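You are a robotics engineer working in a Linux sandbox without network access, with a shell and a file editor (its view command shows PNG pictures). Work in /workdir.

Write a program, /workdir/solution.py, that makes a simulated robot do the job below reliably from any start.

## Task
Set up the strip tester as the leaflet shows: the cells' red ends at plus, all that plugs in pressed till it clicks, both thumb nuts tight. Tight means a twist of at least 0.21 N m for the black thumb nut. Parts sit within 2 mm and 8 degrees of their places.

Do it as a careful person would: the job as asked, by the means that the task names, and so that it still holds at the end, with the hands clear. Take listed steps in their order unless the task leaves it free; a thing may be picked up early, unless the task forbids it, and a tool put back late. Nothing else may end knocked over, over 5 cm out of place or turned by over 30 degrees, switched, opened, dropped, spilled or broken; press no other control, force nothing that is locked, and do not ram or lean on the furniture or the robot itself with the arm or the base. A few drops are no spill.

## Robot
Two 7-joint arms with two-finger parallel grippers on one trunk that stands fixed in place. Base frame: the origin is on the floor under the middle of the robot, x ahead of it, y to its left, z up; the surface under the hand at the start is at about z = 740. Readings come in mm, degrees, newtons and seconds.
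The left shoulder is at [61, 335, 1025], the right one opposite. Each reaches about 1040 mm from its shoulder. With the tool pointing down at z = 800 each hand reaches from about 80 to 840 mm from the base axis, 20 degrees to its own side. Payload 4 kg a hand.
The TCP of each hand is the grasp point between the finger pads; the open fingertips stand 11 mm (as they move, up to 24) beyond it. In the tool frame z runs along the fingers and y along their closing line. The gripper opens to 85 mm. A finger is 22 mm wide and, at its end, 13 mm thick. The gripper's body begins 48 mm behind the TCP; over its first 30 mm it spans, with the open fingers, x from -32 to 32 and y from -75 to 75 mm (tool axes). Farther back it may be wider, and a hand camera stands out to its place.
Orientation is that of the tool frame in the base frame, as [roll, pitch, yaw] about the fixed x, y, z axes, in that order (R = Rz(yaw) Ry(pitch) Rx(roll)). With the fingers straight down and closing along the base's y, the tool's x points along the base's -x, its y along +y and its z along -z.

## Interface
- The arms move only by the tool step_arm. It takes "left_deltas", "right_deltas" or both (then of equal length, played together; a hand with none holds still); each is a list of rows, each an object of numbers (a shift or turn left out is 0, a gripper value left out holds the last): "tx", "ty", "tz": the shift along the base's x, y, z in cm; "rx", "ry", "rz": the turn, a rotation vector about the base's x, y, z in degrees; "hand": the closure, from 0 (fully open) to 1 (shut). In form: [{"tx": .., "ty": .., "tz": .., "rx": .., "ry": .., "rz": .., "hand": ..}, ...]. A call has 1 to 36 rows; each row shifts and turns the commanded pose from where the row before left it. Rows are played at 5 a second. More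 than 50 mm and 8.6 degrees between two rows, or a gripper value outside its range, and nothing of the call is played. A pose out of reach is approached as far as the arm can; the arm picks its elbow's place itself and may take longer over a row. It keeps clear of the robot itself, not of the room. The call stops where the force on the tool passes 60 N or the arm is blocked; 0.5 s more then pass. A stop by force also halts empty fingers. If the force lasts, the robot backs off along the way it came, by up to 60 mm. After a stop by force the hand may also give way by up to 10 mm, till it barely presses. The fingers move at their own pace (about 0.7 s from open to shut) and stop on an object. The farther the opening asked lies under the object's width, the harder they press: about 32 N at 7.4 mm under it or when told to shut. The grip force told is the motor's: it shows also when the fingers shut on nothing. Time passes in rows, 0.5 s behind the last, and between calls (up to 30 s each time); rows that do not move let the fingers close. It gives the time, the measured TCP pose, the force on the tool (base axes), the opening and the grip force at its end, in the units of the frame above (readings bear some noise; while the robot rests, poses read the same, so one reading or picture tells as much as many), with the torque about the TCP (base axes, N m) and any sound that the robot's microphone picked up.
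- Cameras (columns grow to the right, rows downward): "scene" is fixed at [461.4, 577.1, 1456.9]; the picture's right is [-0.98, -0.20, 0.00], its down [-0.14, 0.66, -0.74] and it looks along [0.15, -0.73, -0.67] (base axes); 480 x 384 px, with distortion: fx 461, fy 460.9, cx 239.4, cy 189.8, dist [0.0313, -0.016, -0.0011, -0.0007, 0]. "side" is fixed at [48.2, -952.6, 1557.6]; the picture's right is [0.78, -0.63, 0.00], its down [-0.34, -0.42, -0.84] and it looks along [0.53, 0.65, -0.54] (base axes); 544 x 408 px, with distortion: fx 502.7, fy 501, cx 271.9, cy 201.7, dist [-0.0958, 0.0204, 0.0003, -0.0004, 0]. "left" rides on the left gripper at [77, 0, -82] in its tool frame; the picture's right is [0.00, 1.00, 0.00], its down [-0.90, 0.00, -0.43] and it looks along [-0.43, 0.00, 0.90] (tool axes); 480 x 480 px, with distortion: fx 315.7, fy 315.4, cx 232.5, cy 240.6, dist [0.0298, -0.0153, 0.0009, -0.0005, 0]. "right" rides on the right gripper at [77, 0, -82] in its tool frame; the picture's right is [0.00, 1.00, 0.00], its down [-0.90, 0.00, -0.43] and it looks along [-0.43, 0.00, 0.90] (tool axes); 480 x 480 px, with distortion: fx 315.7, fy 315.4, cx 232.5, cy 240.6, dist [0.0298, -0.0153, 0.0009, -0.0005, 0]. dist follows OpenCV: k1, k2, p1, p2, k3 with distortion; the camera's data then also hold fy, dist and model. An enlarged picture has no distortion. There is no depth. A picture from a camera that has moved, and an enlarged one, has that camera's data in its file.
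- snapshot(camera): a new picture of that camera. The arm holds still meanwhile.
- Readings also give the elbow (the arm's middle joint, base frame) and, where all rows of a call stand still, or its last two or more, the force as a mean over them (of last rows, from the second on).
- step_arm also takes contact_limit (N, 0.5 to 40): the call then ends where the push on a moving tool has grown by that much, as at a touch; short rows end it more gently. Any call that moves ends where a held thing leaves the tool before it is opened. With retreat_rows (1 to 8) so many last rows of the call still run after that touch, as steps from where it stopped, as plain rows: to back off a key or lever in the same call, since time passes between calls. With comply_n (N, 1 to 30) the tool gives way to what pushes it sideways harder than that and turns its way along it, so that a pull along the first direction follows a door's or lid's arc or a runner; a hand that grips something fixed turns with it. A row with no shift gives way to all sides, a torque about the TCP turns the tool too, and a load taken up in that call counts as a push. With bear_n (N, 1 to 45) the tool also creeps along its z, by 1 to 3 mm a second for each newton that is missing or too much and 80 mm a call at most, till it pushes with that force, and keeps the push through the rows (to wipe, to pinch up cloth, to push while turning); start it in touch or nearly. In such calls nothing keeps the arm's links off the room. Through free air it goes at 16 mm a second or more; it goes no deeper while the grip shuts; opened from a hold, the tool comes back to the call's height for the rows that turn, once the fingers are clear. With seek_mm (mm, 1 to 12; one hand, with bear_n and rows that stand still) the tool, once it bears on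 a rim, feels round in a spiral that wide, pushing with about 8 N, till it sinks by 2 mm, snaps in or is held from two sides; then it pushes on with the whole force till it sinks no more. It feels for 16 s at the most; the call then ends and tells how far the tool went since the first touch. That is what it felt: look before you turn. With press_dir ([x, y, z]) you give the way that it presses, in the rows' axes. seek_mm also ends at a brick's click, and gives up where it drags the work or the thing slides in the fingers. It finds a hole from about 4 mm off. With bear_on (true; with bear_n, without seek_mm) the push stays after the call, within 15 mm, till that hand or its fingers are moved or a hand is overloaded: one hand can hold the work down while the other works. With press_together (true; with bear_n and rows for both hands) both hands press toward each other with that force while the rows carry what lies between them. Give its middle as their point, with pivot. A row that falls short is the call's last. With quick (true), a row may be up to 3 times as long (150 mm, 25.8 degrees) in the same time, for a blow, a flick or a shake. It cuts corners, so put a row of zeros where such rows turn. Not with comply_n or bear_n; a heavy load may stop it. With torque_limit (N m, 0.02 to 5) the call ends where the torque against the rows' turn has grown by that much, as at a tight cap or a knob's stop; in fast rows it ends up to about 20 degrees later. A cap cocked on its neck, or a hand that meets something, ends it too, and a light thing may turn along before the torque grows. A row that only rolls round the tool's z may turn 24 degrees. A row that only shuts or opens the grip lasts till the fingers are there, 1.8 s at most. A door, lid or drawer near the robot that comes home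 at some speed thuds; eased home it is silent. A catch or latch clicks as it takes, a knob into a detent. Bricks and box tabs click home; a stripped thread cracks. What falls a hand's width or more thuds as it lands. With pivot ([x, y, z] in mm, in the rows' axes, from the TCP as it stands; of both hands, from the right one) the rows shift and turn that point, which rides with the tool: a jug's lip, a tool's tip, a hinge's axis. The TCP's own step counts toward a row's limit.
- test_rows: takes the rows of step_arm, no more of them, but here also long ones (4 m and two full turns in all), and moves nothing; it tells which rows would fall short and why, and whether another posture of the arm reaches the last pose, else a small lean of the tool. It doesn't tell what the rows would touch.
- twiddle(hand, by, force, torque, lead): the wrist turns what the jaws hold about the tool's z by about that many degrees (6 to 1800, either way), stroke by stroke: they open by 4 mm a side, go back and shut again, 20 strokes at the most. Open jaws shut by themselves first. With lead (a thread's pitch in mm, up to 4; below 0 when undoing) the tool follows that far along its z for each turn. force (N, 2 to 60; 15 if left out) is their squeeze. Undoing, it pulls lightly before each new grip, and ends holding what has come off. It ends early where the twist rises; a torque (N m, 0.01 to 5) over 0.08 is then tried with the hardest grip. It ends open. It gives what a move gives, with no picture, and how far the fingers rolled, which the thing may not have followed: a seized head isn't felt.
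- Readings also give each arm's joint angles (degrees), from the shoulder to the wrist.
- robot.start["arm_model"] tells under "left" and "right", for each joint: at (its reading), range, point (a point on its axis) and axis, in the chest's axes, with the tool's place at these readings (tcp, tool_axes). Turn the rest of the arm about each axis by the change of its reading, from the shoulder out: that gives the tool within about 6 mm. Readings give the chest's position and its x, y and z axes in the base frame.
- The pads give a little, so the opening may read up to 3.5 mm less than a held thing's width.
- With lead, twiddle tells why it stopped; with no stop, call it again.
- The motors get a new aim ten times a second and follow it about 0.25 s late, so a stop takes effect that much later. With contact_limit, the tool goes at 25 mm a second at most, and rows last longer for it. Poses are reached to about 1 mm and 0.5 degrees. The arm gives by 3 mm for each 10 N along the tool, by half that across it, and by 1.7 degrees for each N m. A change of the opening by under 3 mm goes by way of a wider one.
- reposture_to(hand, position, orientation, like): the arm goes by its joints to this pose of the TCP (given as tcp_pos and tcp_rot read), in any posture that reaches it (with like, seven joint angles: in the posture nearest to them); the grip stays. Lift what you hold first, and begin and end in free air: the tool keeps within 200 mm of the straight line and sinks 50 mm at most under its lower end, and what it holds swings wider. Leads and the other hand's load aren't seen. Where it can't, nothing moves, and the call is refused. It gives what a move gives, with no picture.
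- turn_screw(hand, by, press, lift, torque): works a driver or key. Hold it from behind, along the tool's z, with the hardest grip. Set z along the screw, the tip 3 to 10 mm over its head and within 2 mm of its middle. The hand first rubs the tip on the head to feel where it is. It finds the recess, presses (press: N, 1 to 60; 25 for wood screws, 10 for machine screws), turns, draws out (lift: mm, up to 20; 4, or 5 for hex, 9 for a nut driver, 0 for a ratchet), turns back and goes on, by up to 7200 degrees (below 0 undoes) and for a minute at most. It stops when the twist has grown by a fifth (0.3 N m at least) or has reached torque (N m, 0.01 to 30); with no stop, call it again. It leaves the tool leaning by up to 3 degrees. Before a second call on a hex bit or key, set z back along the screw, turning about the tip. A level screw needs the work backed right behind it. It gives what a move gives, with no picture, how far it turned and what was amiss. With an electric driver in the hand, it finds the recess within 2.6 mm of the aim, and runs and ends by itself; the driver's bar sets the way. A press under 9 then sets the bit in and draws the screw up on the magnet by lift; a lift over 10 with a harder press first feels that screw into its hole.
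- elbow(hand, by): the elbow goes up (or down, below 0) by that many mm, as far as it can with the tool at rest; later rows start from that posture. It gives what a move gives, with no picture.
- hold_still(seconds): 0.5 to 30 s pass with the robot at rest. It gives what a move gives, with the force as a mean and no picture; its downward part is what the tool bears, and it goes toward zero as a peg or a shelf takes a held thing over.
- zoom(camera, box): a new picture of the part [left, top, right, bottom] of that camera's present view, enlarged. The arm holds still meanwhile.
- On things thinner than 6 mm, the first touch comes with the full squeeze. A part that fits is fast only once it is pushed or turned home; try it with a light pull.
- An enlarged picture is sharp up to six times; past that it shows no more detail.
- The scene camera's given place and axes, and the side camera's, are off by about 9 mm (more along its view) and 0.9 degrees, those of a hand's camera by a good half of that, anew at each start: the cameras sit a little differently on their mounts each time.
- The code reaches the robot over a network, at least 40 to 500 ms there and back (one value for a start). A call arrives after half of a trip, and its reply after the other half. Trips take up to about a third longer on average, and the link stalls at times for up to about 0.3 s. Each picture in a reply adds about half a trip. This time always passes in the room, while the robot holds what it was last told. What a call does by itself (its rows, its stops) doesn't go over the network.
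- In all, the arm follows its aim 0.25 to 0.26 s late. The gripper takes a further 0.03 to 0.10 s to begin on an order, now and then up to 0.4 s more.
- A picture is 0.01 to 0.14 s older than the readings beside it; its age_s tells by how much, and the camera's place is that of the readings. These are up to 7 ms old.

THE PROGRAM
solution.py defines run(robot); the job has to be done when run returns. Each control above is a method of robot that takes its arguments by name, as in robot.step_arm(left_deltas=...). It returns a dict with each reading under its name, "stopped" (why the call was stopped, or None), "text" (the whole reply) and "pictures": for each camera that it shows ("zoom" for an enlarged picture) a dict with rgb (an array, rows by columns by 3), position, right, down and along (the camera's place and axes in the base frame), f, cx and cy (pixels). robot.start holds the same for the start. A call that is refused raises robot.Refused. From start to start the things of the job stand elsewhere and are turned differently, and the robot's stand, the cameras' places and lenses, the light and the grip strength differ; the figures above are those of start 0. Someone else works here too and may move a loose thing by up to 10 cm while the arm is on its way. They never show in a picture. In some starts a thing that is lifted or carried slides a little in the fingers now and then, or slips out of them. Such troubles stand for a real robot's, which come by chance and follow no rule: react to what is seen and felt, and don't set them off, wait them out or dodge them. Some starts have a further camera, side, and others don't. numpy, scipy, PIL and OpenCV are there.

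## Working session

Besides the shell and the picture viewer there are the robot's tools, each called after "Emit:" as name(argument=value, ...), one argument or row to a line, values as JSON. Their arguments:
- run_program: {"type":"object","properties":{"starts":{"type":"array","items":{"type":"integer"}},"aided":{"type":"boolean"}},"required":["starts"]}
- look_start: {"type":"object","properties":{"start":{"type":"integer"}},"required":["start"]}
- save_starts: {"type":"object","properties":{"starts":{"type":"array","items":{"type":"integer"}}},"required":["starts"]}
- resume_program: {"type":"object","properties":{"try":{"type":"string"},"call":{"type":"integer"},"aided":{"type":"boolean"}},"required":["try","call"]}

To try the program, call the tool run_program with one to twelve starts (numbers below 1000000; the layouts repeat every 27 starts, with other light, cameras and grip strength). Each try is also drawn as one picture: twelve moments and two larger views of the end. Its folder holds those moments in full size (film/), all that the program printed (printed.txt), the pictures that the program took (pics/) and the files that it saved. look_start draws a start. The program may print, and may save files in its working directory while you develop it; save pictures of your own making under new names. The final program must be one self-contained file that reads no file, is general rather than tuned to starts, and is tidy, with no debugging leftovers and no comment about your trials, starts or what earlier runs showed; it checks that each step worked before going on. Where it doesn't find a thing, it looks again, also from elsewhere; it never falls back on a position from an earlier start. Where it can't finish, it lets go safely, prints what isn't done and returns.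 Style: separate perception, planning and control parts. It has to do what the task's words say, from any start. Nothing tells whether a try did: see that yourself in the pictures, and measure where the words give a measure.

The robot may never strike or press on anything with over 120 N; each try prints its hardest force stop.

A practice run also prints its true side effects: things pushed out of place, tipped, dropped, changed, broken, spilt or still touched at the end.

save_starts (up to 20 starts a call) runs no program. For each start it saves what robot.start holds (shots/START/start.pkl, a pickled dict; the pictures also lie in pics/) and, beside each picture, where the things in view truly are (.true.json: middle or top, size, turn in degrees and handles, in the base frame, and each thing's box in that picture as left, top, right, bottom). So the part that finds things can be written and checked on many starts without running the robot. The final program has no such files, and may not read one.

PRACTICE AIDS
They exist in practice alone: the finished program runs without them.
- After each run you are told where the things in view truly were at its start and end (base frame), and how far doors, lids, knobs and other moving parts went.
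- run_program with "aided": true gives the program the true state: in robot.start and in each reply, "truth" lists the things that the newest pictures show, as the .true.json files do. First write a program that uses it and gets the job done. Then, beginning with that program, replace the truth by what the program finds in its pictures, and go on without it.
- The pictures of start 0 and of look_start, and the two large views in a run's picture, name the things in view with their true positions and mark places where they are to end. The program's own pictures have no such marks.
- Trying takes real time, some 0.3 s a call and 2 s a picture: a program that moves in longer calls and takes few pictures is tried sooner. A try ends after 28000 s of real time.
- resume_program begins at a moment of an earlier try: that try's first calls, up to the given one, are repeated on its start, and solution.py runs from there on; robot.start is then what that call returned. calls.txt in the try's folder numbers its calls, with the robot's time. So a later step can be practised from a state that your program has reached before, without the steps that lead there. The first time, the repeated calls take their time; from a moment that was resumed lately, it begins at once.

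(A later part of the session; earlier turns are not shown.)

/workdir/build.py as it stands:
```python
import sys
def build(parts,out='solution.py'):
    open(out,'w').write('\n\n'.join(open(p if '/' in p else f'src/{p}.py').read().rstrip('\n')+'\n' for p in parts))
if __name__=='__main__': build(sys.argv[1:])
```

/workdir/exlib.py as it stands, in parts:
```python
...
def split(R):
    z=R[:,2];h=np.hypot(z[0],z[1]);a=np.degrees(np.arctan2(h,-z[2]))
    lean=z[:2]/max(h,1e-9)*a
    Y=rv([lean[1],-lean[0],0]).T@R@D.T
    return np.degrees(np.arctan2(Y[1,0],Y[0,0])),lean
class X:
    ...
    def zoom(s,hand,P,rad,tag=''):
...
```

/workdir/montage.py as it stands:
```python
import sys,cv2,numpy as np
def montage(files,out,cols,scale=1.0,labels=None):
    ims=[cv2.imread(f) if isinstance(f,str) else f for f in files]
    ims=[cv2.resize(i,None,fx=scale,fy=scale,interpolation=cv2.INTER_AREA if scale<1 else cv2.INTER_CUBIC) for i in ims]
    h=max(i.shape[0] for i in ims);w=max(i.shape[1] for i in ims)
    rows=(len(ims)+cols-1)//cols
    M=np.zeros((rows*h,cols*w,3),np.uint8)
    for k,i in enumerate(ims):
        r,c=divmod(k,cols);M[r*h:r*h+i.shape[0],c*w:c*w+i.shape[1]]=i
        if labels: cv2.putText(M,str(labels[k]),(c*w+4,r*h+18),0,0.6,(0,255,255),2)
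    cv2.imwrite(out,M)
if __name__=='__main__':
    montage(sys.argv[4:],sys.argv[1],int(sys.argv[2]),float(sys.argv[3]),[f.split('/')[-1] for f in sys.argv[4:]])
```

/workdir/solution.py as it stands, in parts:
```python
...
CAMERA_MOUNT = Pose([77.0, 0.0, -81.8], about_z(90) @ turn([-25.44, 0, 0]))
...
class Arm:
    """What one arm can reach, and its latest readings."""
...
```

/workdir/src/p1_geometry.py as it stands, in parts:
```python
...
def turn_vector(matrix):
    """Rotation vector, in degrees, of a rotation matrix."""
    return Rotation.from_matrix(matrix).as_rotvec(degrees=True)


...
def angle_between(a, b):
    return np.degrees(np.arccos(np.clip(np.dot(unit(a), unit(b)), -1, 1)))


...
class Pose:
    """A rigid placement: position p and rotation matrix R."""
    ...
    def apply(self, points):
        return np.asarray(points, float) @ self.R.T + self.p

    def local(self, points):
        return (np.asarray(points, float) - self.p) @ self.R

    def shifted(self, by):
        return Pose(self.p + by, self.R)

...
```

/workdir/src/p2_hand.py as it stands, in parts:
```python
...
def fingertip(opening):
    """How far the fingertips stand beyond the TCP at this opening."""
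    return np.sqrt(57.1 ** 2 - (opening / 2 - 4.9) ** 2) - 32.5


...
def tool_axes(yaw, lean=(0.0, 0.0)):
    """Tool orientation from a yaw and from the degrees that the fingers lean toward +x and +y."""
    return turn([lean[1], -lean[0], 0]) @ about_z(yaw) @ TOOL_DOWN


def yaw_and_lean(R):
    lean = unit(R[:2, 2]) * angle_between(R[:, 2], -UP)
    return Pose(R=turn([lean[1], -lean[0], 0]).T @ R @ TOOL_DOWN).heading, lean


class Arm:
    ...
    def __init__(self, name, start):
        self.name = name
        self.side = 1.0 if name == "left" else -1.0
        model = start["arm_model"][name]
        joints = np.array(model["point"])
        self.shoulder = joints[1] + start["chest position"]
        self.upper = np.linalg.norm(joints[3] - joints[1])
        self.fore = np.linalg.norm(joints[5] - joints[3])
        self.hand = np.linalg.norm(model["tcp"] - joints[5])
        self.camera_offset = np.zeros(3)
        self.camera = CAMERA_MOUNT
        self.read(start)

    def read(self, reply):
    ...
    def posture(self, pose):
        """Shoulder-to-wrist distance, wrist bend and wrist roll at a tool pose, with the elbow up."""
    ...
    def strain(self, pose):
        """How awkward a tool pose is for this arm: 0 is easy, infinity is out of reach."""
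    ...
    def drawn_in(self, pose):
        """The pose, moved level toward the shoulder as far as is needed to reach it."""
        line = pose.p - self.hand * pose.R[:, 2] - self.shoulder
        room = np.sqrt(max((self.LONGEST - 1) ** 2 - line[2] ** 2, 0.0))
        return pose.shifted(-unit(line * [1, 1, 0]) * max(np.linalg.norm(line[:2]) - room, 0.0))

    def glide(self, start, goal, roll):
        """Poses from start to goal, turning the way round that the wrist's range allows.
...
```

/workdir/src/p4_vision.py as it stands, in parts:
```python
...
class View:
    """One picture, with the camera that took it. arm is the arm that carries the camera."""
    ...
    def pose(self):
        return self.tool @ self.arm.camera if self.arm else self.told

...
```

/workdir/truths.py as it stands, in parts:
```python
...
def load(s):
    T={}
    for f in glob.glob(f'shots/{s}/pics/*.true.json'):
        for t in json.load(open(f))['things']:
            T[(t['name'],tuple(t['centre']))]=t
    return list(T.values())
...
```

View /workdir/v/a.png

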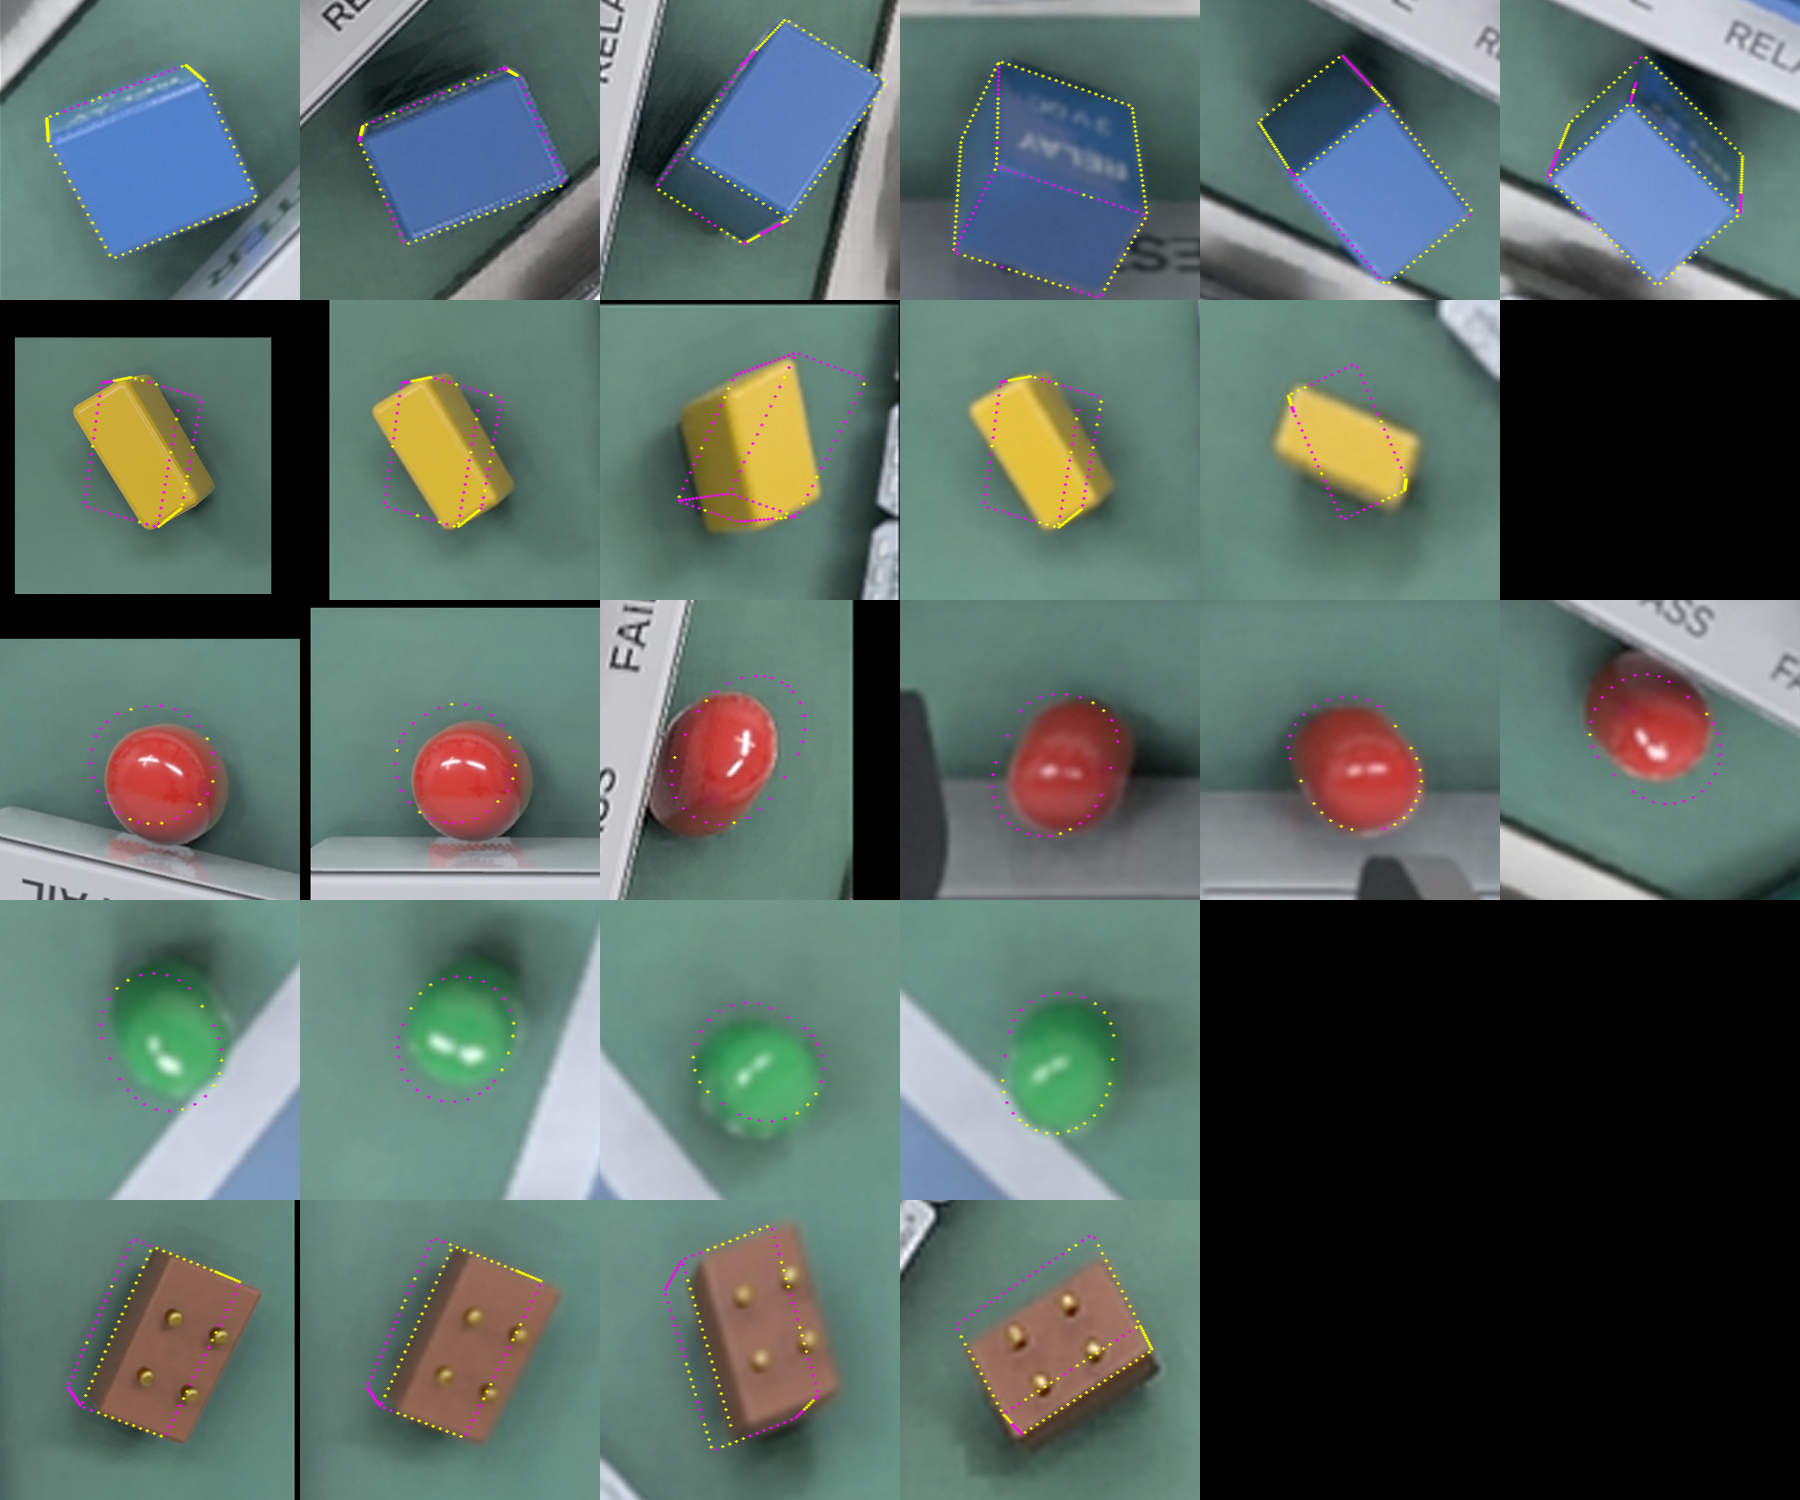

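```bash
cd /workdir && cat > src/x_lib.py <<'E'
import pickle,time
np.set_printoptions(suppress=True,precision=1,linewidth=200)
class X:
    def __init__(s,robot):
        s.r=robot;s.log=[];s.f=open('log.txt','w')
        st=dict(robot.start)
        if 'arm_model' not in st: st['arm_model']=ARM_MODEL
        s.L,s.R=s.arms=[Arm(n,st) for n in('left','right')];s.last=robot.start
        s.grip={a:a.opening for a in s.arms}
    def p(s,*a): print(*a,file=s.f,flush=True)
    def call(s,name,**kw):
        r=getattr(s.r,name)(**kw)
        if 'left_tcp_pos' in r:
            for a in s.arms:a.read(r)
            s.last=r
        return r
    def show(s,a,tag=''):
        r=s.last;y,l=yaw_and_lean(a.pose.R)
        s.p(tag,'t',r['t'],a.name[0],a.pose.p,round(y,1),l,'F',a.force,'T',[round(float(t),2) for t in a.torque],'w',a.opening,a.squeeze,r['stopped'],[l for l in r['text'].split('\n') if not l.startswith(('left_','right_','chest','t:','truth'))])
    def play(s,a,poses,opening=None,tag=None,**kw):
        rows=[dict(zip(('tx','ty','tz','rx','ry','rz'),map(float,[*(q.p-p.p)/10,*turn_vector(q.R@p.R.T)]))) for p,q in zip([a.pose]+poses,poses)]
        if opening is not None: rows[0]['hand']=float(np.clip(1-opening/85,0,1))
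        for k in range(0,len(rows),36):
            r=s.call('step_arm',**{a.name+'_deltas':rows[k:k+36]},**kw)
            if r['stopped']:break
        if tag is not None or r['stopped']: s.show(a,tag)
        return r
    def go(s,a,goal,opening=None,tag=None,**kw):
        path,_=a.glide(a.pose,goal,a.joints[6]);path=[a.drawn_in(p) for p in path]
        return s.play(a,path+path[-1:],opening,tag,**kw)
    def over(s,a,goal,opening=None,tag=None,z=880):
        path=[];p=a.pose;roll=a.joints[6]
        for w in(Pose([*p.p[:2],max(z,p.p[2])],p.R),Pose([*goal.p[:2],max(z,goal.p[2])],goal.R),goal):
            seg,roll=a.glide(p,w,roll);path+=[a.drawn_in(q) for q in seg];p=w
        r=s.play(a,path+path[-1:],opening,tag);s.p('   err',a.pose.p-goal.p,turn_vector(a.pose.R@goal.R.T),a.joints);return r
    def line(s,a,d,step=10,still=0,**kw):
        d=np.array(d,float);n=int(np.linalg.norm(d)/step-1e-6)+1
        return s.play(a,[a.pose.shifted(d*min(k,n)/n) for k in range(1,n+1+still)],**kw)
    def hand(s,a,opening,tag='hand'): return s.play(a,[a.pose],opening,tag)
    def shot(s,a,tag,P=None,rad=40):
        box=[0,0,480,480]
        if P is not None:
            q=(a.pose@a.camera).local(P);u=q[:2]/q[2]*315.5+[232.5,240.6];r=np.clip(315*rad/q[2],30,240);u=np.clip(u,r,480-r)
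            box=[int(u[0]-r),int(u[1]-r),int(u[0]-r)+int(2*r),int(u[1]-r)+int(2*r)]
        z=s.r.zoom(camera=a.name,box=box);pic=z['pictures']['zoom']
        s.log.append(dict(tag=tag,hand=a.name,p=a.pose.p,R=a.pose.R,w=a.opening,pic=pic,truth=z.get('truth'),other=[(b.pose.p,b.pose.R,b.opening) for b in s.arms if b is not a][0]))
        return View(pic,a)
    def view(s,a,P,dist,yaws,want=(0,0,-1),zmin=890,xmax=2000,ang=12):
        best=[]
        for yaw in yaws:
            for lean in [(0,0)]+[(c*np.cos(b),c*np.sin(b)) for c in(12,24,36) for b in np.radians(np.arange(0,360,30))]:
                R=tool_axes(yaw,lean);d=R@[-np.sin(np.radians(ang)),0,np.cos(np.radians(ang))]
                g=Pose(P-d*dist-R@CAMERA_MOUNT.p,R)
                if g.p[2]<zmin or g.p[0]>xmax: continue
                best.append((a.strain(g)+(angle_between(d,want)/15)**2+abs(a.posture(g)[2]-a.joints[6])/120,len(best),g))
        c,_,g=min(best)
        if np.isfinite(c): s.go(a,g);return True
    def park(s,a): s.over(a,Pose([380,a.side*470,1000],tool_axes(a.side*70)))
    def save(s): pickle.dump(s.log,open('log.pkl','wb'))
E
python3 - <<'E'
import pickle
st=pickle.load(open('/workdir/shots/4/start.pkl','rb'))
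import numpy as np
m={k:{q:(np.array(w).tolist() if not isinstance(w,str) else w) for q,w in v.items()} if isinstance(v,dict) else v for k,v in st['arm_model'].items()}
open('/workdir/src/x_model.py','w').write('ARM_MODEL='+repr(m)+'\n');print(m)
E
cat > src/x_e1.py <<'E'
def run(robot):
    x=X(robot);L,R=x.arms;T=Pose([625,10,774])
    try: body(x,L,R,T)
    finally: x.save()
def body(x,L,R,T):
    x.park(R)
    # precision of small steps
    x.over(L,Pose([410,247,850],tool_axes(34)),46,'over')
    for k in range(3): x.play(L,[L.pose],tag='zero')
    for k in range(4): x.line(L,[.5,0,0],tag='+.5x',still=1)
    for k in range(2): x.line(L,[0,0,-.5],tag='-.5z',still=1)
    x.call('hold_still',seconds=1);x.show(L,'hold');v=x.shot(L,'pre');x.p('told-reading',v.told_tool.p-L.pose.p)
    x.p(x.r.test_rows(left_deltas=[dict(tx=50.),dict(tx=-50.,rz=170.),dict(rz=170.)]))
    blocks=[(410,247,-56),(544,234,-67),(600,284,-51)]
    for k,(bx,by,yaw) in enumerate(blocks):
        yaw=yaw%180
        x.over(L,Pose([bx,by,800],tool_axes(yaw)),44,'above block')
        x.shot(L,'above',np.array([bx,by,755]),40)
        x.go(L,Pose([bx,by,774],tool_axes(yaw)),tag='down',contact_limit=5)
        x.hand(L,0,'shut')
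        x.line(L,[0,0,60],30,tag='lift')
        x.shot(L,'held',L.pose.apply([0,0,20]),40)
        if k==0:
            x.over(L,Pose([450,50,960],tool_axes(45)))
            P=L.pose.apply([0,0,20]);Rr=tool_axes(-90,(0,60));d=Rr@CAMERA_MOUNT.R[:,2]
            for yw,ln in((-90,(0,60)),(90,(0,65))):
                Rr=tool_axes(yw,ln);d=Rr@[0,0,1.];g=Pose(P-d*230-Rr@CAMERA_MOUNT.p,Rr);x.p('strain',R.strain(g),R.posture(g),g.p)
                if np.isfinite(R.strain(g)): break
            x.go(R,g,tag='side');x.shot(R,'side',P,35)
            x.go(L,Pose([450,50,960],tool_axes(90)));x.shot(R,'side',P,35)
            x.go(L,Pose([450,50,960],tool_axes(0)));x.shot(R,'side',P,35)
            x.go(R,Pose([380,-470,1000],tool_axes(-70)))
        tgt=T.apply([34,52.5-21*k,0])+[[0,0,0],[1.5,0,0],[0,-3,0]][k]
        x.over(L,Pose(tgt+[0,0,34+16],tool_axes(90)),tag='above slot')
        x.shot(L,'slot',tgt+[0,0,15],45)
        x.line(L,[0,0,-20],2,tag='touch',contact_limit=4)
        x.play(L,[L.pose]*2,tag='still')
        if k==0:
            for j in range(8):
                x.line(L,[0,0,-1.5],still=2,tag='push')
                if L.force[2]>30:break
        elif k==1: x.play(L,[L.pose]*10,tag='bear25',bear_n=25)
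        else: x.play(L,[L.pose]*3,tag='seek25',bear_n=25,seek_mm=4)
        x.play(L,[L.pose]*2,tag='still')
        x.shot(L,'in',tgt+[0,0,15],45)
        x.hand(L,42,'open')
        x.line(L,[0,0,30],30,tag='up')
        x.shot(L,'after',tgt+[0,0,15],45)
E
python3 build.py p0_head p1_geometry p2_hand p3_kit p4_vision p5_tester x_model x_lib x_e1
```

```text
{'left': {'at': [4.71, 17.49, -30.8, 77.87, 8.87, 87.02, 145.2], 'range': [[-175.0, 175.0], [-126.0, 126.0], [-175.0, 175.0], [2.0, 145.0], [-175.0, 175.0], [-117.0, 117.0], [-175.0, 175.0]], 'point': [[60.0, 330.0, -128.4], [60.4, 335.4, 0.0], [124.0, 336.5, 200.7], [183.4, 326.1, 402.3], [350.8, 202.2, 392.4], [437.6, 141.6, 386.9], [437.5, 141.5, 219.5]], 'axis': [[0.0, 0.0, -1.0], [0.082, 0.9966, 0.0], [0.2995, -0.0247, 0.9538], [0.5572, 0.816, -0.1539], [0.8201, -0.5699, -0.052], [0.5706, 0.8212, 0.0], [0.0, 0.0, -1.0]], 'slides': [False, False, False, False, False, False, False], 'tcp': [437.5, 141.5, 77.4], 'tool_axes': [[-1.0, -0.0001, 0.0], [-0.0001, 1.0, 0.0], [0.0, 0.0, -1.0]]}, 'right': {'at': [-4.88, 19.11, -41.93, 86.1, 12.85, 79.69, 142.24], 'range': [[-175.0, 175.0], [-126.0, 126.0], [-175.0, 175.0], [2.0, 145.0], [-175.0, 175.0], [-117.0, 117.0], [-175.0, 175.0]], 'point': [[60.0, -330.0, -128.4], [59.5, -335.4, 0.0], [127.6, -347.6, 198.8], [192.7, -348.4, 399.0], [351.2, -217.6, 363.1], [433.4, -153.7, 344.2], [433.3, -153.5, 176.7]], 'axis': [[0.0, 0.0, 1.0], [0.085, 0.9964, 0.0], [-0.3263, 0.0278, -0.9449], [-0.5659, 0.7949, 0.2188], [-0.7776, -0.6028, 0.1787], [-0.6126, 0.7904, 0.0001], [-0.0001, -0.0002, 1.0]], 'slides': [False, False, False, False, False, False, False], 'tcp': [433.4, -153.4, 34.7], 'tool_axes': [[-1.0, -0.0004, -0.0001], [-0.0004, 1.0, 0.0002], [0.0001, 0.0002, -1.0]]}}
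```

Emit:
run_program(
  starts=[4],
  aided=true,
)

```text
start 4: the program ran to its end; ended at 116 s after 77 calls; force stops 0; side effects: none; picture: runs/008_start4/film.png
truly, at the start (base frame, mm): white end stop middle [418.0, 40.0, 756.0], turned 139.0 degrees; spacer sleeve middle [633.0, -254.0, 756.0], turned 92.0 degrees; white end stop middle [673.0, 264.0, 756.0], turned -53.0 degrees; spacer sleeve middle [538.0, -51.0, 756.0], turned -69.0 degrees; sample strip middle [483.0, -61.0, 755.0], turned -90.0 degrees; clear press plate middle [485.0, 150.0, 756.0], turned -90.0 degrees; brown probe block middle [410.0, 247.0, 752.0], turned -56.0 degrees; brown probe block middle [544.0, 234.0, 752.0], turned -67.0 degrees; brown probe block middle [600.0, 284.0, 752.0], turned -51.0 degrees; brown probe block middle [421.0, 109.0, 752.0], turned 148.0 degrees; brown probe block middle [372.0, 112.0, 752.0], turned -90.0 degrees; brown probe block middle [603.0, 197.0, 752.0], turned 55.0 degrees; black thumb nut middle [692.0, -217.0, 747.0], turned 4.0 degrees; black thumb nut middle [781.0, -233.0, 747.0], turned 176.0 degrees; teal round cell middle [389.0, -194.0, 747.0], turned 138.0 degrees; teal round cell middle [620.0, -185.0, 747.0], turned 103.0 degrees
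truly, at the end (base frame, mm): white end stop middle [418.0, 40.0, 756.0], turned 139.0 degrees; spacer sleeve middle [633.0, -254.0, 756.0], turned 92.0 degrees; white end stop middle [673.0, 264.0, 756.0], turned -53.0 degrees; spacer sleeve middle [538.0, -51.0, 756.0], turned -69.0 degrees; sample strip middle [483.0, -61.0, 755.0], turned -90.0 degrees; clear press plate middle [496.0, 151.0, 756.0], turned -85.0 degrees; brown probe block middle [659.0, 62.0, 788.0], turned -90.0 degrees; brown probe block middle [659.0, 42.0, 788.0], turned -90.0 degrees; brown probe block middle [659.0, 20.0, 788.0], turned -90.0 degrees; brown probe block middle [421.0, 109.0, 752.0], turned 148.0 degrees; brown probe block middle [372.0, 112.0, 752.0], turned -90.0 degrees; brown probe block middle [603.0, 197.0, 752.0], turned 55.0 degrees; black thumb nut middle [692.0, -217.0, 747.0], turned 4.0 degrees; black thumb nut middle [781.0, -233.0, 747.0], turned 176.0 degrees; teal round cell middle [389.0, -194.0, 747.0], turned 138.0 degrees; teal round cell middle [620.0, -185.0, 747.0], turned 103.0 degrees
```

```bash
cd /workdir && cat > lg.py <<'E'
import sys,pickle,numpy as np,cv2
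from montage import montage
d=sys.argv[1];L=pickle.load(open(d+'/log.pkl','rb'))
a=int(sys.argv[2]) if len(sys.argv)>2 else 0;b=int(sys.argv[3]) if len(sys.argv)>3 else 99
sc=float(sys.argv[4]) if len(sys.argv)>4 else .65
I=list(range(len(L)))[a:b]
montage([(255*(L[i]['pic']['rgb'][:,:,::-1]/255.)**.8).astype('u1') for i in I],'v/a.png',int(1600/480/sc),sc,[f"{i} {L[i]['tag']}" for i in I])
E
cat runs/008_start4/log.txt | cut -c1-420; python3 lg.py runs/008_start4
```

```text
   err [-0.8 -0.3 -1.1] [ 0.1 -0.1 -0. ] [-38.4   9.5 -16.7 105.7   2.9  65.2 130.7]
over t 6.0 l [409.3 246.6 849.1] 33.9 [-0.  0.] F [0.5 0.4 0.2] T [0.02, -0.04, 0.01] w 46.6 0.1 None ["left joints allow a turn about the tool's z of: [110.0, -360.0]"]
   err [-0.7 -0.4 -0.9] [ 0.   0.  -0.1] [ -0.9  25.4 -18.7 118.6  12.9  37.9 119.7]
zero t 7.1 l [409.8 246.6 849.6] 33.9 [-0.  0.] F [-0.4  0.2 -0.2] T [0.02, 0.04, 0.0] w 46.6 0.0 None ["left joints allow a turn about the tool's z of: [110.0, -360.0]"]
zero t 8.1 l [409.8 246.6 849.6] 33.9 [-0.  0.] F [-0.1  0.1  0.8] T [0.01, -0.02, 0.01] w 46.6 0.1 None ["left joints allow a turn about the tool's z of: [110.0, -360.0]"]
zero t 9.2 l [409.8 246.6 849.6] 33.9 [-0.  0.] F [-0.3  0.1  0.7] T [0.0, 0.0, 0.01] w 46.6 0.1 None ["left joints allow a turn about the tool's z of: [110.0, -360.0]"]
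+.5x t 10.4 l [410.9 246.6 849.7] 33.9 [-0.  0.] F [0.3 0.5 0.8] T [0.02, 0.04, 0.03] w 46.6 0.2 None ["left joints allow a turn about the tool's z of: [110.0, -360.0]"]
+.5x t 11.6 l [410.9 246.6 849.7] 33.9 [-0.  0.] F [ 0.7 -0.3  0.4] T [-0.02, -0.01, 0.02] w 46.6 0.0 None ["left joints allow a turn about the tool's z of: [110.0, -360.0]"]
+.5x t 12.8 l [412.2 247.4 849.6] 33.9 [-0.  0.] F [ 0.2 -0.4 -0.1] T [0.03, 0.0, -0.02] w 46.6 0.1 None ["left joints allow a turn about the tool's z of: [110.0, -360.0]"]
+.5x t 13.9 l [412.2 247.3 849.6] 33.9 [-0.  0.] F [ 0.3 -0.4  0.9] T [0.01, -0.02, -0.01] w 46.6 0.0 None ["left joints allow a turn about the tool's z of: [110.0, -360.0]"]
-.5z t 15.1 l [412.2 247.3 849.6] 33.9 [-0.  0.] F [ 0.6  0.2 -0.2] T [0.0, 0.0, -0.04] w 46.6 0.1 None ["left joints allow a turn about the tool's z of: [110.0, -360.0]"]
-.5z t 16.3 l [411.8 247.5 848.5] 33.9 [-0.  0.] F [ 0.3 -0.1  0. ] T [0.0, -0.01, -0.01] w 46.6 0.1 None ["left joints allow a turn about the tool's z of: [110.0, -360.0]"]
hold t 18.1 l [411.9 247.5 848.6] 33.9 [-0.  0.] F [ 0.6 -0.2  0.1] T [-0.02, -0.01, 0.02] w 46.6 0.1 None []
told-reading [ 0.5 -0.4 -0.5]
{'stopped': None, 'text': 'left hand would fall short: row 1, 2 (row 1: joint 4 at its end (1 is at the shoulder); short by 132.0 mm and 0.0 degrees; another posture of the arm reaches the last pose)', 'left hand would fall short': 'row 1, 2 (row 1: joint 4 at its end (1 is at the shoulder); short by 132.0 mm and 0.0 degrees; another posture of the arm reaches the last pose)', 'truth': [{'name': 'white end stop', 'ce
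above block t 22.7 l [408.8 247.5 799.8] 124.2 [-0.2 -0.2] F [0.  0.3 0.2] T [0.01, 0.01, 0.03] w 44.2 0.1 None ["left joints allow a turn about the tool's z of: [200.0, -290.0]"]
   err [-1.2  0.5 -0.2] [-0.2  0.2  0.2] [ 14.3  30.4   1.9 121.9  -2.5  28.   45.4]
down t 25.0 l [409.9 246.5 774.4] 124.2 [0.3 0.3] F [-0.3  0.5  0.1] T [-0.02, 0.02, 0.05] w 44.2 0.1 None ["left joints allow a turn about the tool's z of: [200.0, -290.0]"]
shut t 26.4 l [410.1 246.5 774.7] 124.2 [0.3 0.2] F [-0.1  0.9 -0.3] T [0.0, 0.0, 0.0] w 30.0 32.8 None ["left joints allow a turn about the tool's z of: [200.0, -290.0]"]
lift t 27.5 l [411.7 246.1 835.1] 124.2 [0.3 0.2] F [-0.6 -0.7 -0.2] T [0.03, 0.0, 0.0] w 30.0 32.9 None ["left joints allow a turn about the tool's z of: [200.0, -290.0]"]
   err [-1.  -0.1 -0.8] [ 0.1 -0.  -0.4] [ 24.1  28.8 -17.9  86.5   9.4  66.4  91.7]
strain 0.0 (np.float64(400.1061634388682), np.float64(67.80256927563377), np.float64(147.57596956426028)) [ 449.  -117.2  946.8]
side t 34.5 r [ 450.9 -117.7  948.1] -89.9 [-0.1 59.8] F [-0.6  0.3 -0.3] T [0.03, -0.01, 0.01] w 85.3 0.1 None ["right joints allow a turn about the tool's z of: [320.0, -150.0]"]
above slot t 48.3 l [659.   62.4 823.6] 89.6 [0.1 0.1] F [-0.2  0.7 -0.6] T [-0.02, -0.03, -0.01] w 30.0 32.5 None ["left joints allow a turn about the tool's z of: [130.0, -260.0]"]
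   err [ 0.  -0.1 -0.4] [ 0.1 -0.1 -0.4] [22.2 59.2 -4.8 51.   4.5 69.9 64.1]
touch t 51.4 l [658.8  62.2 809.6] 89.6 [ 0.4 -0. ] F [-0.9  0.  -1.8] T [-0.08, -0.19, -0.01] w 30.0 32.9 stopped in row 10 (left hand): the force on the tool changed by as much as was asked; the commanded pose now lies on the row's line, as far along as the tool got ["left joints allow a turn about the tool's z of: [130.0, -260.0]", 'heard: snap', "stopped in row 10 (left hand): the force on the tool changed by as 
still t 52.6 l [658.8  62.2 809.6] 89.6 [ 0.3 -0. ] F [-1.3  0.3 -3.1] T [-0.09, -0.19, 0.01] w 30.0 32.7 None ["left joints allow a turn about the tool's z of: [130.0, -260.0]"]
push t 53.9 l [658.8  62.2 809.6] 89.6 [ 0.3 -0. ] F [-2.  -2.2  0.9] T [-0.01, -0.13, 0.03] w 30.0 32.9 None ["left joints allow a turn about the tool's z of: [130.0, -260.0]"]
push t 55.3 l [658.9  62.2 809.6] 89.6 [ 0.3 -0. ] F [-5.8  0.5  4.5] T [-0.03, -0.14, 0.01] w 30.0 32.7 None ["left joints allow a turn about the tool's z of: [130.0, -260.0]"]
push t 56.7 l [658.9  62.2 809.6] 89.6 [ 0.3 -0. ] F [-5.7  1.3  6.7] T [-0.07, -0.1, 0.03] w 30.0 32.3 None ["left joints allow a turn about the tool's z of: [130.0, -260.0]"]
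push t 58.0 l [658.8  62.2 809.6] 89.6 [ 0.3 -0. ] F [-4.8 -0.9  7.6] T [0.04, -0.02, 0.06] w 30.0 32.5 None ["left joints allow a turn about the tool's z of: [130.0, -260.0]"]
push t 59.4 l [658.9  62.2 809.6] 89.6 [ 0.3 -0. ] F [-7.8 -0.6  9.9] T [-0.02, -0.03, 0.03] w 30.0 33.2 None ["left joints allow a turn about the tool's z of: [130.0, -260.0]"]
push t 60.8 l [658.9  62.2 809.6] 89.6 [ 0.3 -0. ] F [-8.8  0.4 13.4] T [-0.02, 0.01, 0.01] w 30.0 32.6 None ["left joints allow a turn about the tool's z of: [130.0, -260.0]"]
push t 62.2 l [658.9  62.2 809.6] 89.6 [ 0.3 -0. ] F [-9.4  1.3 14.2] T [0.02, 0.02, 0.03] w 30.0 32.8 None ["left joints allow a turn about the tool's z of: [130.0, -260.0]"]
push t 63.6 l [658.9  62.2 809.6] 89.6 [ 0.3 -0. ] F [-7.9  1.9 15.4] T [0.02, 0.03, 0.04] w 30.0 33.0 None ["left joints allow a turn about the tool's z of: [130.0, -260.0]"]
still t 64.8 l [658.9  62.2 809.6] 89.6 [ 0.3 -0. ] F [-8.8  0.9 15.4] T [0.05, 0.08, 0.02] w 30.0 33.2 None ["left joints allow a turn about the tool's z of: [130.0, -260.0]"]
open t 66.7 l [659.2  62.5 809.5] 89.6 [ 0.4 -0. ] F [0.5 0.7 0.3] T [0.02, -0.01, -0.05] w 42.0 0.2 None ["left joints allow a turn about the tool's z of: [130.0, -260.0]"]
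up t 67.7 l [658.5  62.9 826.9] 89.6 [-0.2  0. ] F [-0.6  0.2 -0.2] T [-0.03, 0.03, -0.01] w 42.0 0.0 None ["left joints allow a turn about the tool's z of: [130.0, -260.0]"]
above block t 70.9 l [544.3 234.  801. ] 113.1 [ 0.1 -0.1] F [-0.1  0.1  0. ] T [0.04, -0.01, 0.0] w 43.7 0.1 None ["left joints allow a turn about the tool's z of: [170.0, -280.0]"]
   err [0.3 0.  1. ] [-0.1 -0.1  0.1] [ 9.9 41.5 -1.8 95.5  1.7 42.9 54.4]
down t 73.3 l [544.4 234.2 774. ] 113.1 [ 0.1 -0.1] F [1.2 0.  1.8] T [-0.03, 0.0, 0.0] w 43.6 0.1 None ["left joints allow a turn about the tool's z of: [170.0, -280.0]"]
shut t 74.5 l [543.8 234.3 774.1] 113.1 [0.  0.2] F [ 1.2 -1.1  1.2] T [-0.01, 0.01, 0.03] w 30.0 32.5 None ["left joints allow a turn about the tool's z of: [170.0, -280.0]"]
lift t 75.7 l [544.4 234.6 833.6] 113.1 [0.  0.2] F [-0.2  0.  -0.7] T [0.0, 0.03, 0.01] w 30.0 32.9 None ["left joints allow a turn about the tool's z of: [170.0, -280.0]"]
above slot t 79.0 l [660.5  40.6 823.9] 89.9 [-0.1  0.1] F [-0.3  0.6 -1. ] T [0.0, 0.01, 0.03] w 30.0 32.8 None ["left joints allow a turn about the tool's z of: [130.0, -260.0]"]
   err [ 0.  -0.9 -0.1] [ 0.1  0.1 -0.1] [23.6 61.2 -5.9 46.5  5.4 72.5 62. ]
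touch t 81.6 l [660.9  40.3 815.2] 89.9 [-0.1  0.1] F [ 0.1  0.8 -0.3] T [0.02, 0.0, 0.02] w 30.0 32.7 stopped in row 7 (left hand): the force on the tool changed by as much as was asked; the commanded pose now lies on the row's line, as far along as the tool got ["left joints allow a turn about the tool's z of: [130.0, -260.0]", "stopped in row 7 (left hand): the force on the tool changed by as much as was asked; th
still t 82.8 l [661.   40.3 815.3] 89.9 [-0.1  0.1] F [-0.6  0.6  0.3] T [0.0, 0.01, 0.0] w 30.0 32.3 None ["left joints allow a turn about the tool's z of: [130.0, -260.0]"]
bear25 t 85.6 l [660.3  40.1 814. ] 89.9 [0.1 0.1] F [-12.2   6.1  24.2] T [0.11, 0.24, 0.0] w 30.0 32.1 None ["left joints allow a turn about the tool's z of: [130.0, -260.0]"]
still t 86.7 l [660.   40.4 813.7] 89.9 [0.1 0.1] F [-12.5   6.4  25.2] T [0.18, 0.19, 0.01] w 30.0 32.9 None ["left joints allow a turn about the tool's z of: [130.0, -260.0]"]
open t 88.7 l [659.2  41.1 807.7] 89.9 [-0.2  0. ] F [0.  0.6 0.7] T [0.01, 0.01, -0.03] w 42.1 0.1 None ["left joints allow a turn about the tool's z of: [130.0, -260.0]", 'heard: snap']
up t 89.8 l [661.4  40.3 826.7] 89.9 [-0.  -0.1] F [ 0.9 -0.6  0.5] T [0.01, 0.01, 0.01] w 42.1 0.1 None ["left joints allow a turn about the tool's z of: [130.0, -260.0]"]
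above block t 93.1 l [599.8 283.5 798.6] 129.2 [-0.   0.2] F [ 0.1 -0.5 -0.7] T [-0.03, -0.02, -0.01] w 44.2 0.0 None ["left joints allow a turn about the tool's z of: [170.0, -270.0]"]
   err [-0.2 -0.5 -1.4] [0.2 0.  0.2] [ 5.2 46.5  0.5 84.7 -0.2 48.9 46.1]
down t 95.5 l [599.1 284.5 773.3] 128.7 [-0.1 -0.3] F [-0.6  0.  -0.5] T [0.01, 0.02, -0.01] w 44.2 0.1 None ["left joints allow a turn about the tool's z of: [170.0, -270.0]"]
shut t 96.8 l [599.5 284.3 773.8] 128.7 [-0.  -0.3] F [-0.3 -0.1 -1. ] T [0.02, 0.01, -0.01] w 30.2 32.9 None ["left joints allow a turn about the tool's z of: [170.0, -270.0]"]
lift t 98.0 l [599.1 283.5 833.1] 128.7 [-0.1 -0.3] F [-0.7 -0.4 -2.4] T [0.04, -0.03, -0.01] w 30.2 33.2 None ["left joints allow a turn about the tool's z of: [170.0, -260.0]"]
above slot t 101.5 l [659.8  18.4 825.9] 90.3 [0.1 0.1] F [-0.3  0.1 -0.9] T [0.0, 0.0, -0.01] w 30.2 33.1 None ["left joints allow a turn about the tool's z of: [130.0, -250.0]"]
   err [0.8 0.9 1.9] [ 0.1 -0.1  0.3] [24.9 62.7 -7.8 43.1  7.3 74.4 59.2]
touch t 104.2 l [660.2  18.  815.9] 90.3 [0.1 0.1] F [ 0.1 -0.5  1.6] T [-0.03, 0.01, -0.01] w 30.2 32.5 stopped in row 8 (left hand): the force on the tool changed by as much as was asked; the commanded pose now lies on the row's line, as far along as the tool got ["left joints allow a turn about the tool's z of: [130.0, -250.0]", "stopped in row 8 (left hand): the force on the tool changed by as much as was asked; 
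still t 105.4 l [660.2  18.  816. ] 90.3 [0.1 0.1] F [-0.2 -1.1  0.3] T [0.02, 0.02, 0.01] w 30.2 33.0 None ["left joints allow a turn about the tool's z of: [130.0, -250.0]"]
seek25 t 112.1 l [659.2  20.9 808.9] 89.9 [-0.3 -0.4] F [ 0.  -0.1  0.6] T [-0.03, -0.05, 0.0] w 30.2 33.0 stopped in row 3 (left hand): it sank and bears again, or is held from two sides; the commanded pose is now the measured one ["left joints allow a turn about the tool's z of: [130.0, -260.0]", 'the left tool went since the first touch: [-1.4, 3.2, -6.9]', 'heard: snap', 'stopped in row 3 (left hand): it sank and
still t 113.2 l [659.2  20.9 808.9] 89.9 [-0.3 -0.4] F [ 0.7 -0.3  0.5] T [-0.04, 0.01, 0.04] w 30.2 32.8 None ["left joints allow a turn about the tool's z of: [130.0, -260.0]"]
open t 114.8 l [659.2  20.9 808.9] 89.9 [-0.3 -0.4] F [ 0.3  0.1 -0.3] T [-0.01, -0.02, 0.01] w 42.2 0.0 None ["left joints allow a turn about the tool's z of: [130.0, -260.0]"]
up t 115.7 l [658.9  21.4 838. ] 89.9 [-0.3 -0.4] F [-0.7  0.7 -1.4] T [-0.01, -0.04, -0.01] w 42.2 0.0 None ["left joints allow a turn about the tool's z of: [130.0, -250.0]"]
```

View /workdir/v/a.png

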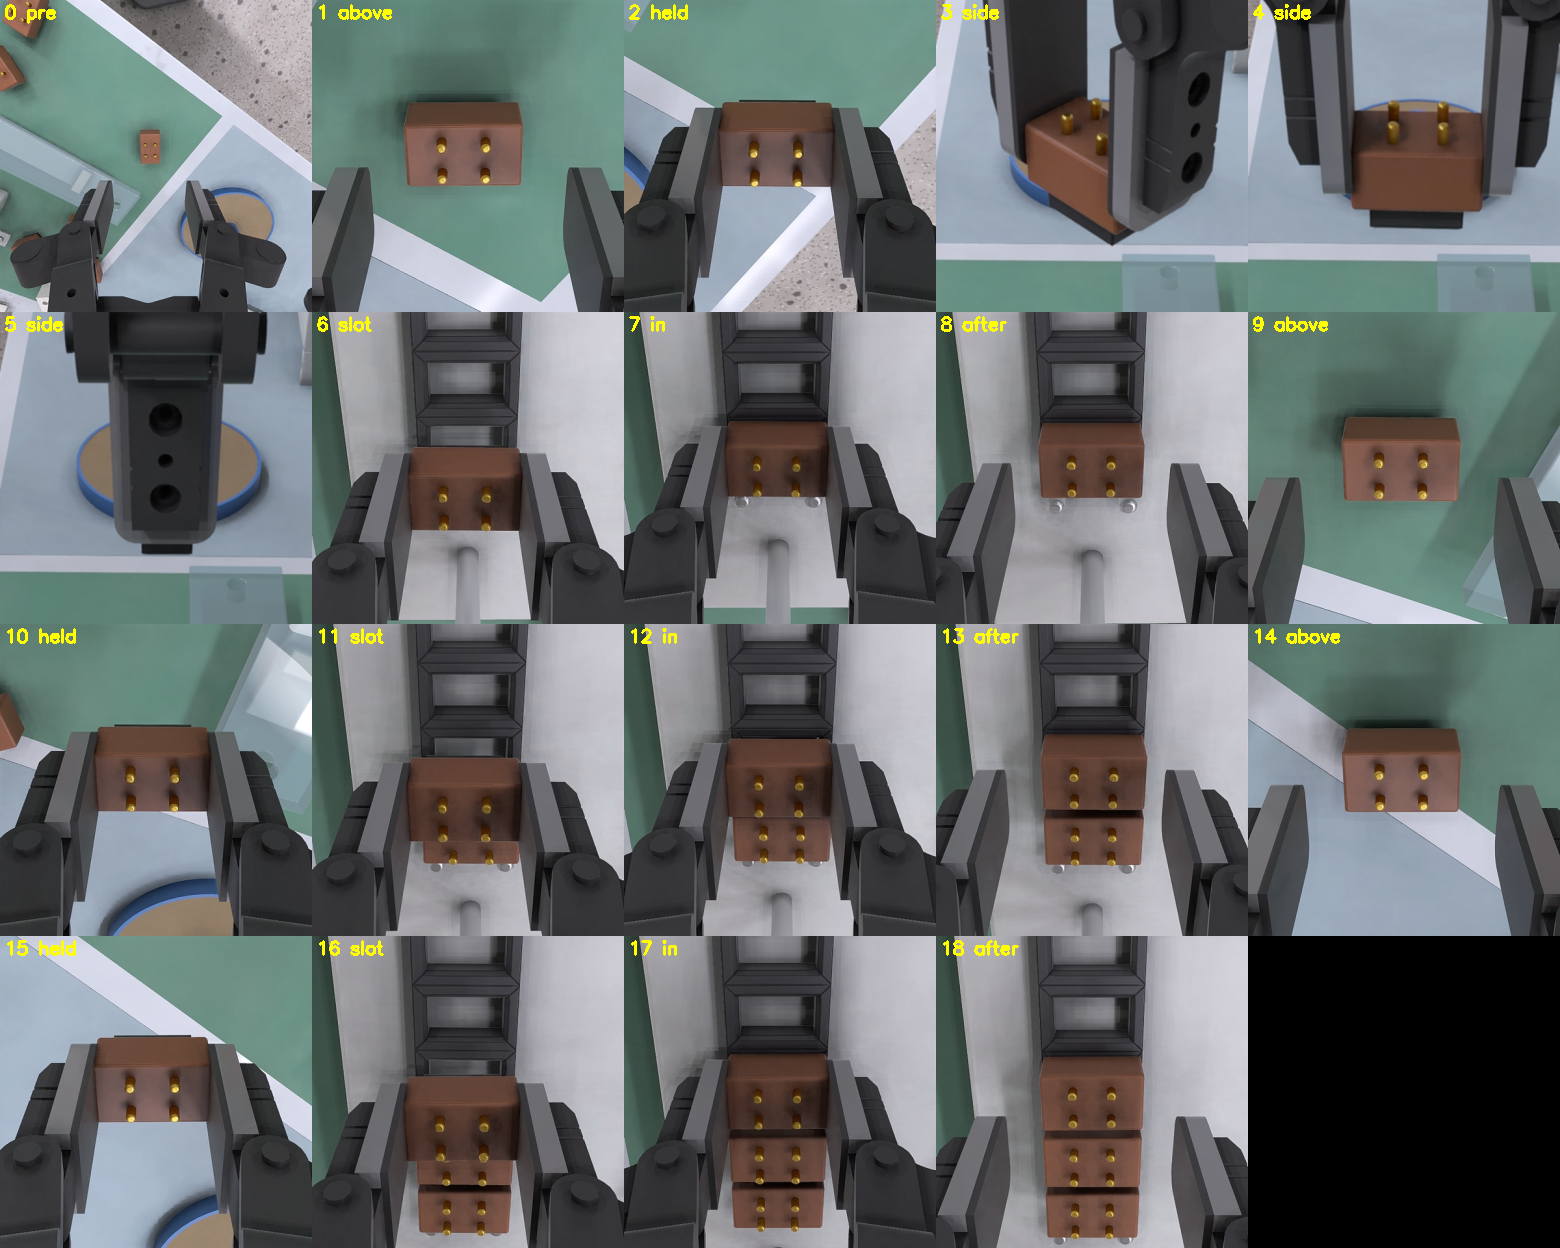

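```bash
cd /workdir && python3 - <<'E'
s=open('src/x_lib.py').read()
s=s.replace("""[l for l in r['text'].split('\\n') if not l.startswith(('left_','right_','chest','t:','truth'))])""","""[l for l in r['text'].split('\\n') if not l.startswith(('left_','right_','chest','t:','truth','stopped','left joints','right joints'))])""")
s=s.replace("a.squeeze,r['stopped'],","a.squeeze,(r['stopped'] or '').replace('the force on the tool changed by as much as was asked; the commanded pose now lies on the row\\'s line, as far along as the tool got','TOUCH'),")
s+='''    def pick(s,a,xy,yaw,width,tipz,extra=12,tag=''):
        z=tipz+fingertip(width)
        s.over(a,Pose([*xy,z+35],tool_axes(yaw)),width+extra)
        s.go(a,Pose([*xy,z],tool_axes(yaw)),tag='down '+tag,contact_limit=5)
        s.hand(a,0,'shut');s.at=a.pose.p.copy()
        s.line(a,[0,0,70],35,still=1,tag='lift');s.shot(a,'held '+tag,a.pose.apply([0,0,20]),45)
        return z
    def put(s,a,p,yaw,up,width,seek=4,bear=15,tag='',extra=8):
        p=np.array(p,float)
        s.over(a,Pose(p+[0,0,up],tool_axes(yaw)),z=900)
        s.go(a,Pose(p+[0,0,up],tool_axes(yaw)),tag='above '+tag)
        s.shot(a,'above '+tag,a.pose.apply([0,0,25]),50)
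        s.line(a,[0,0,-up-3],4,tag=f'touch (want {p})',contact_limit=4)
        if seek: s.play(a,[a.pose]*3,tag='seek',bear_n=bear,seek_mm=seek)
        s.shot(a,'in '+tag,a.pose.apply([0,0,25]),50)
        if extra:
            s.hand(a,width+extra,'open');s.line(a,[0,0,45],25,still=1);z=s.shot(a,'after '+tag,p-[0,0,20],50)
'''
open('src/x_lib.py','w').write(s)
E
cat > src/x_e1.py <<'E'
def run(robot):
    x=X(robot);L,R=x.arms;T=Pose([625,10,774])
    try: body(x,L,R,T)
    finally: x.save()
def body(x,L,R,T):
    for k,(bx,by,yaw) in enumerate([(421,109,148),(372,112,90),(603,197,55)]):
        z=x.pick(L,(bx,by),yaw,30,750,10,'block');x.put(L,[659,10-10.5-21*k,z+35],90,14,30,tag='block')
    z=x.pick(L,(418,40),139,48,756,10,'stop');x.put(L,[659,10-67,z+34],90,36,48,tag='stop')
    z=x.pick(L,(673,264),127,48,756,10,'stop');x.put(L,[659+1,10+67+1,z+34],90,36,48,tag='stop')
    z=x.pick(L,(483,-61),90,34,747,10,'strip');x.put(L,[659,10,z+48],90,14,34,seek=0,tag='strip')
    x.park(L)
    z=x.pick(R,(538,-51),-180,18,756,10,'sleeve');x.put(R,[659,10+103.5,z+34],-90,64,18,tag='sleeve')
    z=x.pick(R,(633,-254),-90,18,756,10,'sleeve');x.put(R,[659+1,10-103.5-1,z+34],-90,64,18,tag='sleeve')
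    x.park(R)
    z=x.pick(L,(496,151),95,48,749,10,'plate');x.put(L,[659,10,z+55],90,30,48,tag='plate')
    x.park(L)
E
python3 build.py p0_head p1_geometry p2_hand p3_kit p4_vision p5_tester x_model x_lib x_e1; tail -3 runs/008_start4/calls.txt | cut -c1-200
```

```text
75 114.8 s step_arm
76 115.7 s step_arm
77 116.0 s zoom
```

Emit:
resume_program(
  try="008_start4",
  call=76,
  aided=true,
)

```text
start 4: the program ran to its end; ended at 360 s after 128 calls; force stops 0; side effects: none; picture: runs/009_start4/film.png
truly, at the start (base frame, mm): white end stop middle [418.0, 40.0, 756.0], turned 139.0 degrees; spacer sleeve middle [633.0, -254.0, 756.0], turned 92.0 degrees; white end stop middle [673.0, 264.0, 756.0], turned -53.0 degrees; spacer sleeve middle [538.0, -51.0, 756.0], turned -69.0 degrees; sample strip middle [483.0, -61.0, 755.0], turned -90.0 degrees; clear press plate middle [485.0, 150.0, 756.0], turned -90.0 degrees; brown probe block middle [410.0, 247.0, 752.0], turned -56.0 degrees; brown probe block middle [544.0, 234.0, 752.0], turned -67.0 degrees; brown probe block middle [600.0, 284.0, 752.0], turned -51.0 degrees; brown probe block middle [421.0, 109.0, 752.0], turned 148.0 degrees; brown probe block middle [372.0, 112.0, 752.0], turned -90.0 degrees; brown probe block middle [603.0, 197.0, 752.0], turned 55.0 degrees; black thumb nut middle [692.0, -217.0, 747.0], turned 4.0 degrees; black thumb nut middle [781.0, -233.0, 747.0], turned 176.0 degrees; teal round cell middle [389.0, -194.0, 747.0], turned 138.0 degrees; teal round cell middle [620.0, -185.0, 747.0], turned 103.0 degrees
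truly, at the end (base frame, mm): white end stop middle [659.0, -70.0, 789.0], turned -90.0 degrees; spacer sleeve middle [659.0, -95.0, 818.0], turned 91.0 degrees; white end stop middle [660.0, 90.0, 790.0], turned -90.0 degrees; spacer sleeve middle [624.0, 70.0, 783.0], turned 0.0 degrees; sample strip middle [664.0, 8.0, 803.0], turned -90.0 degrees; clear press plate middle [511.0, 150.0, 753.0], turned -93.0 degrees; brown probe block middle [659.0, 62.0, 788.0], turned -90.0 degrees; brown probe block middle [659.0, 41.0, 788.0], turned -90.0 degrees; brown probe block middle [659.0, 20.0, 788.0], turned -90.0 degrees; brown probe block middle [659.0, 0.0, 788.0], turned 91.0 degrees; brown probe block middle [659.0, -21.0, 787.0], turned -90.0 degrees; brown probe block middle [659.0, -43.0, 788.0], turned 90.0 degrees; black thumb nut middle [692.0, -217.0, 747.0], turned 4.0 degrees; black thumb nut middle [781.0, -233.0, 747.0], turned 176.0 degrees; teal round cell middle [389.0, -194.0, 747.0], turned 138.0 degrees; teal round cell middle [620.0, -185.0, 747.0], turned 103.0 degrees
```

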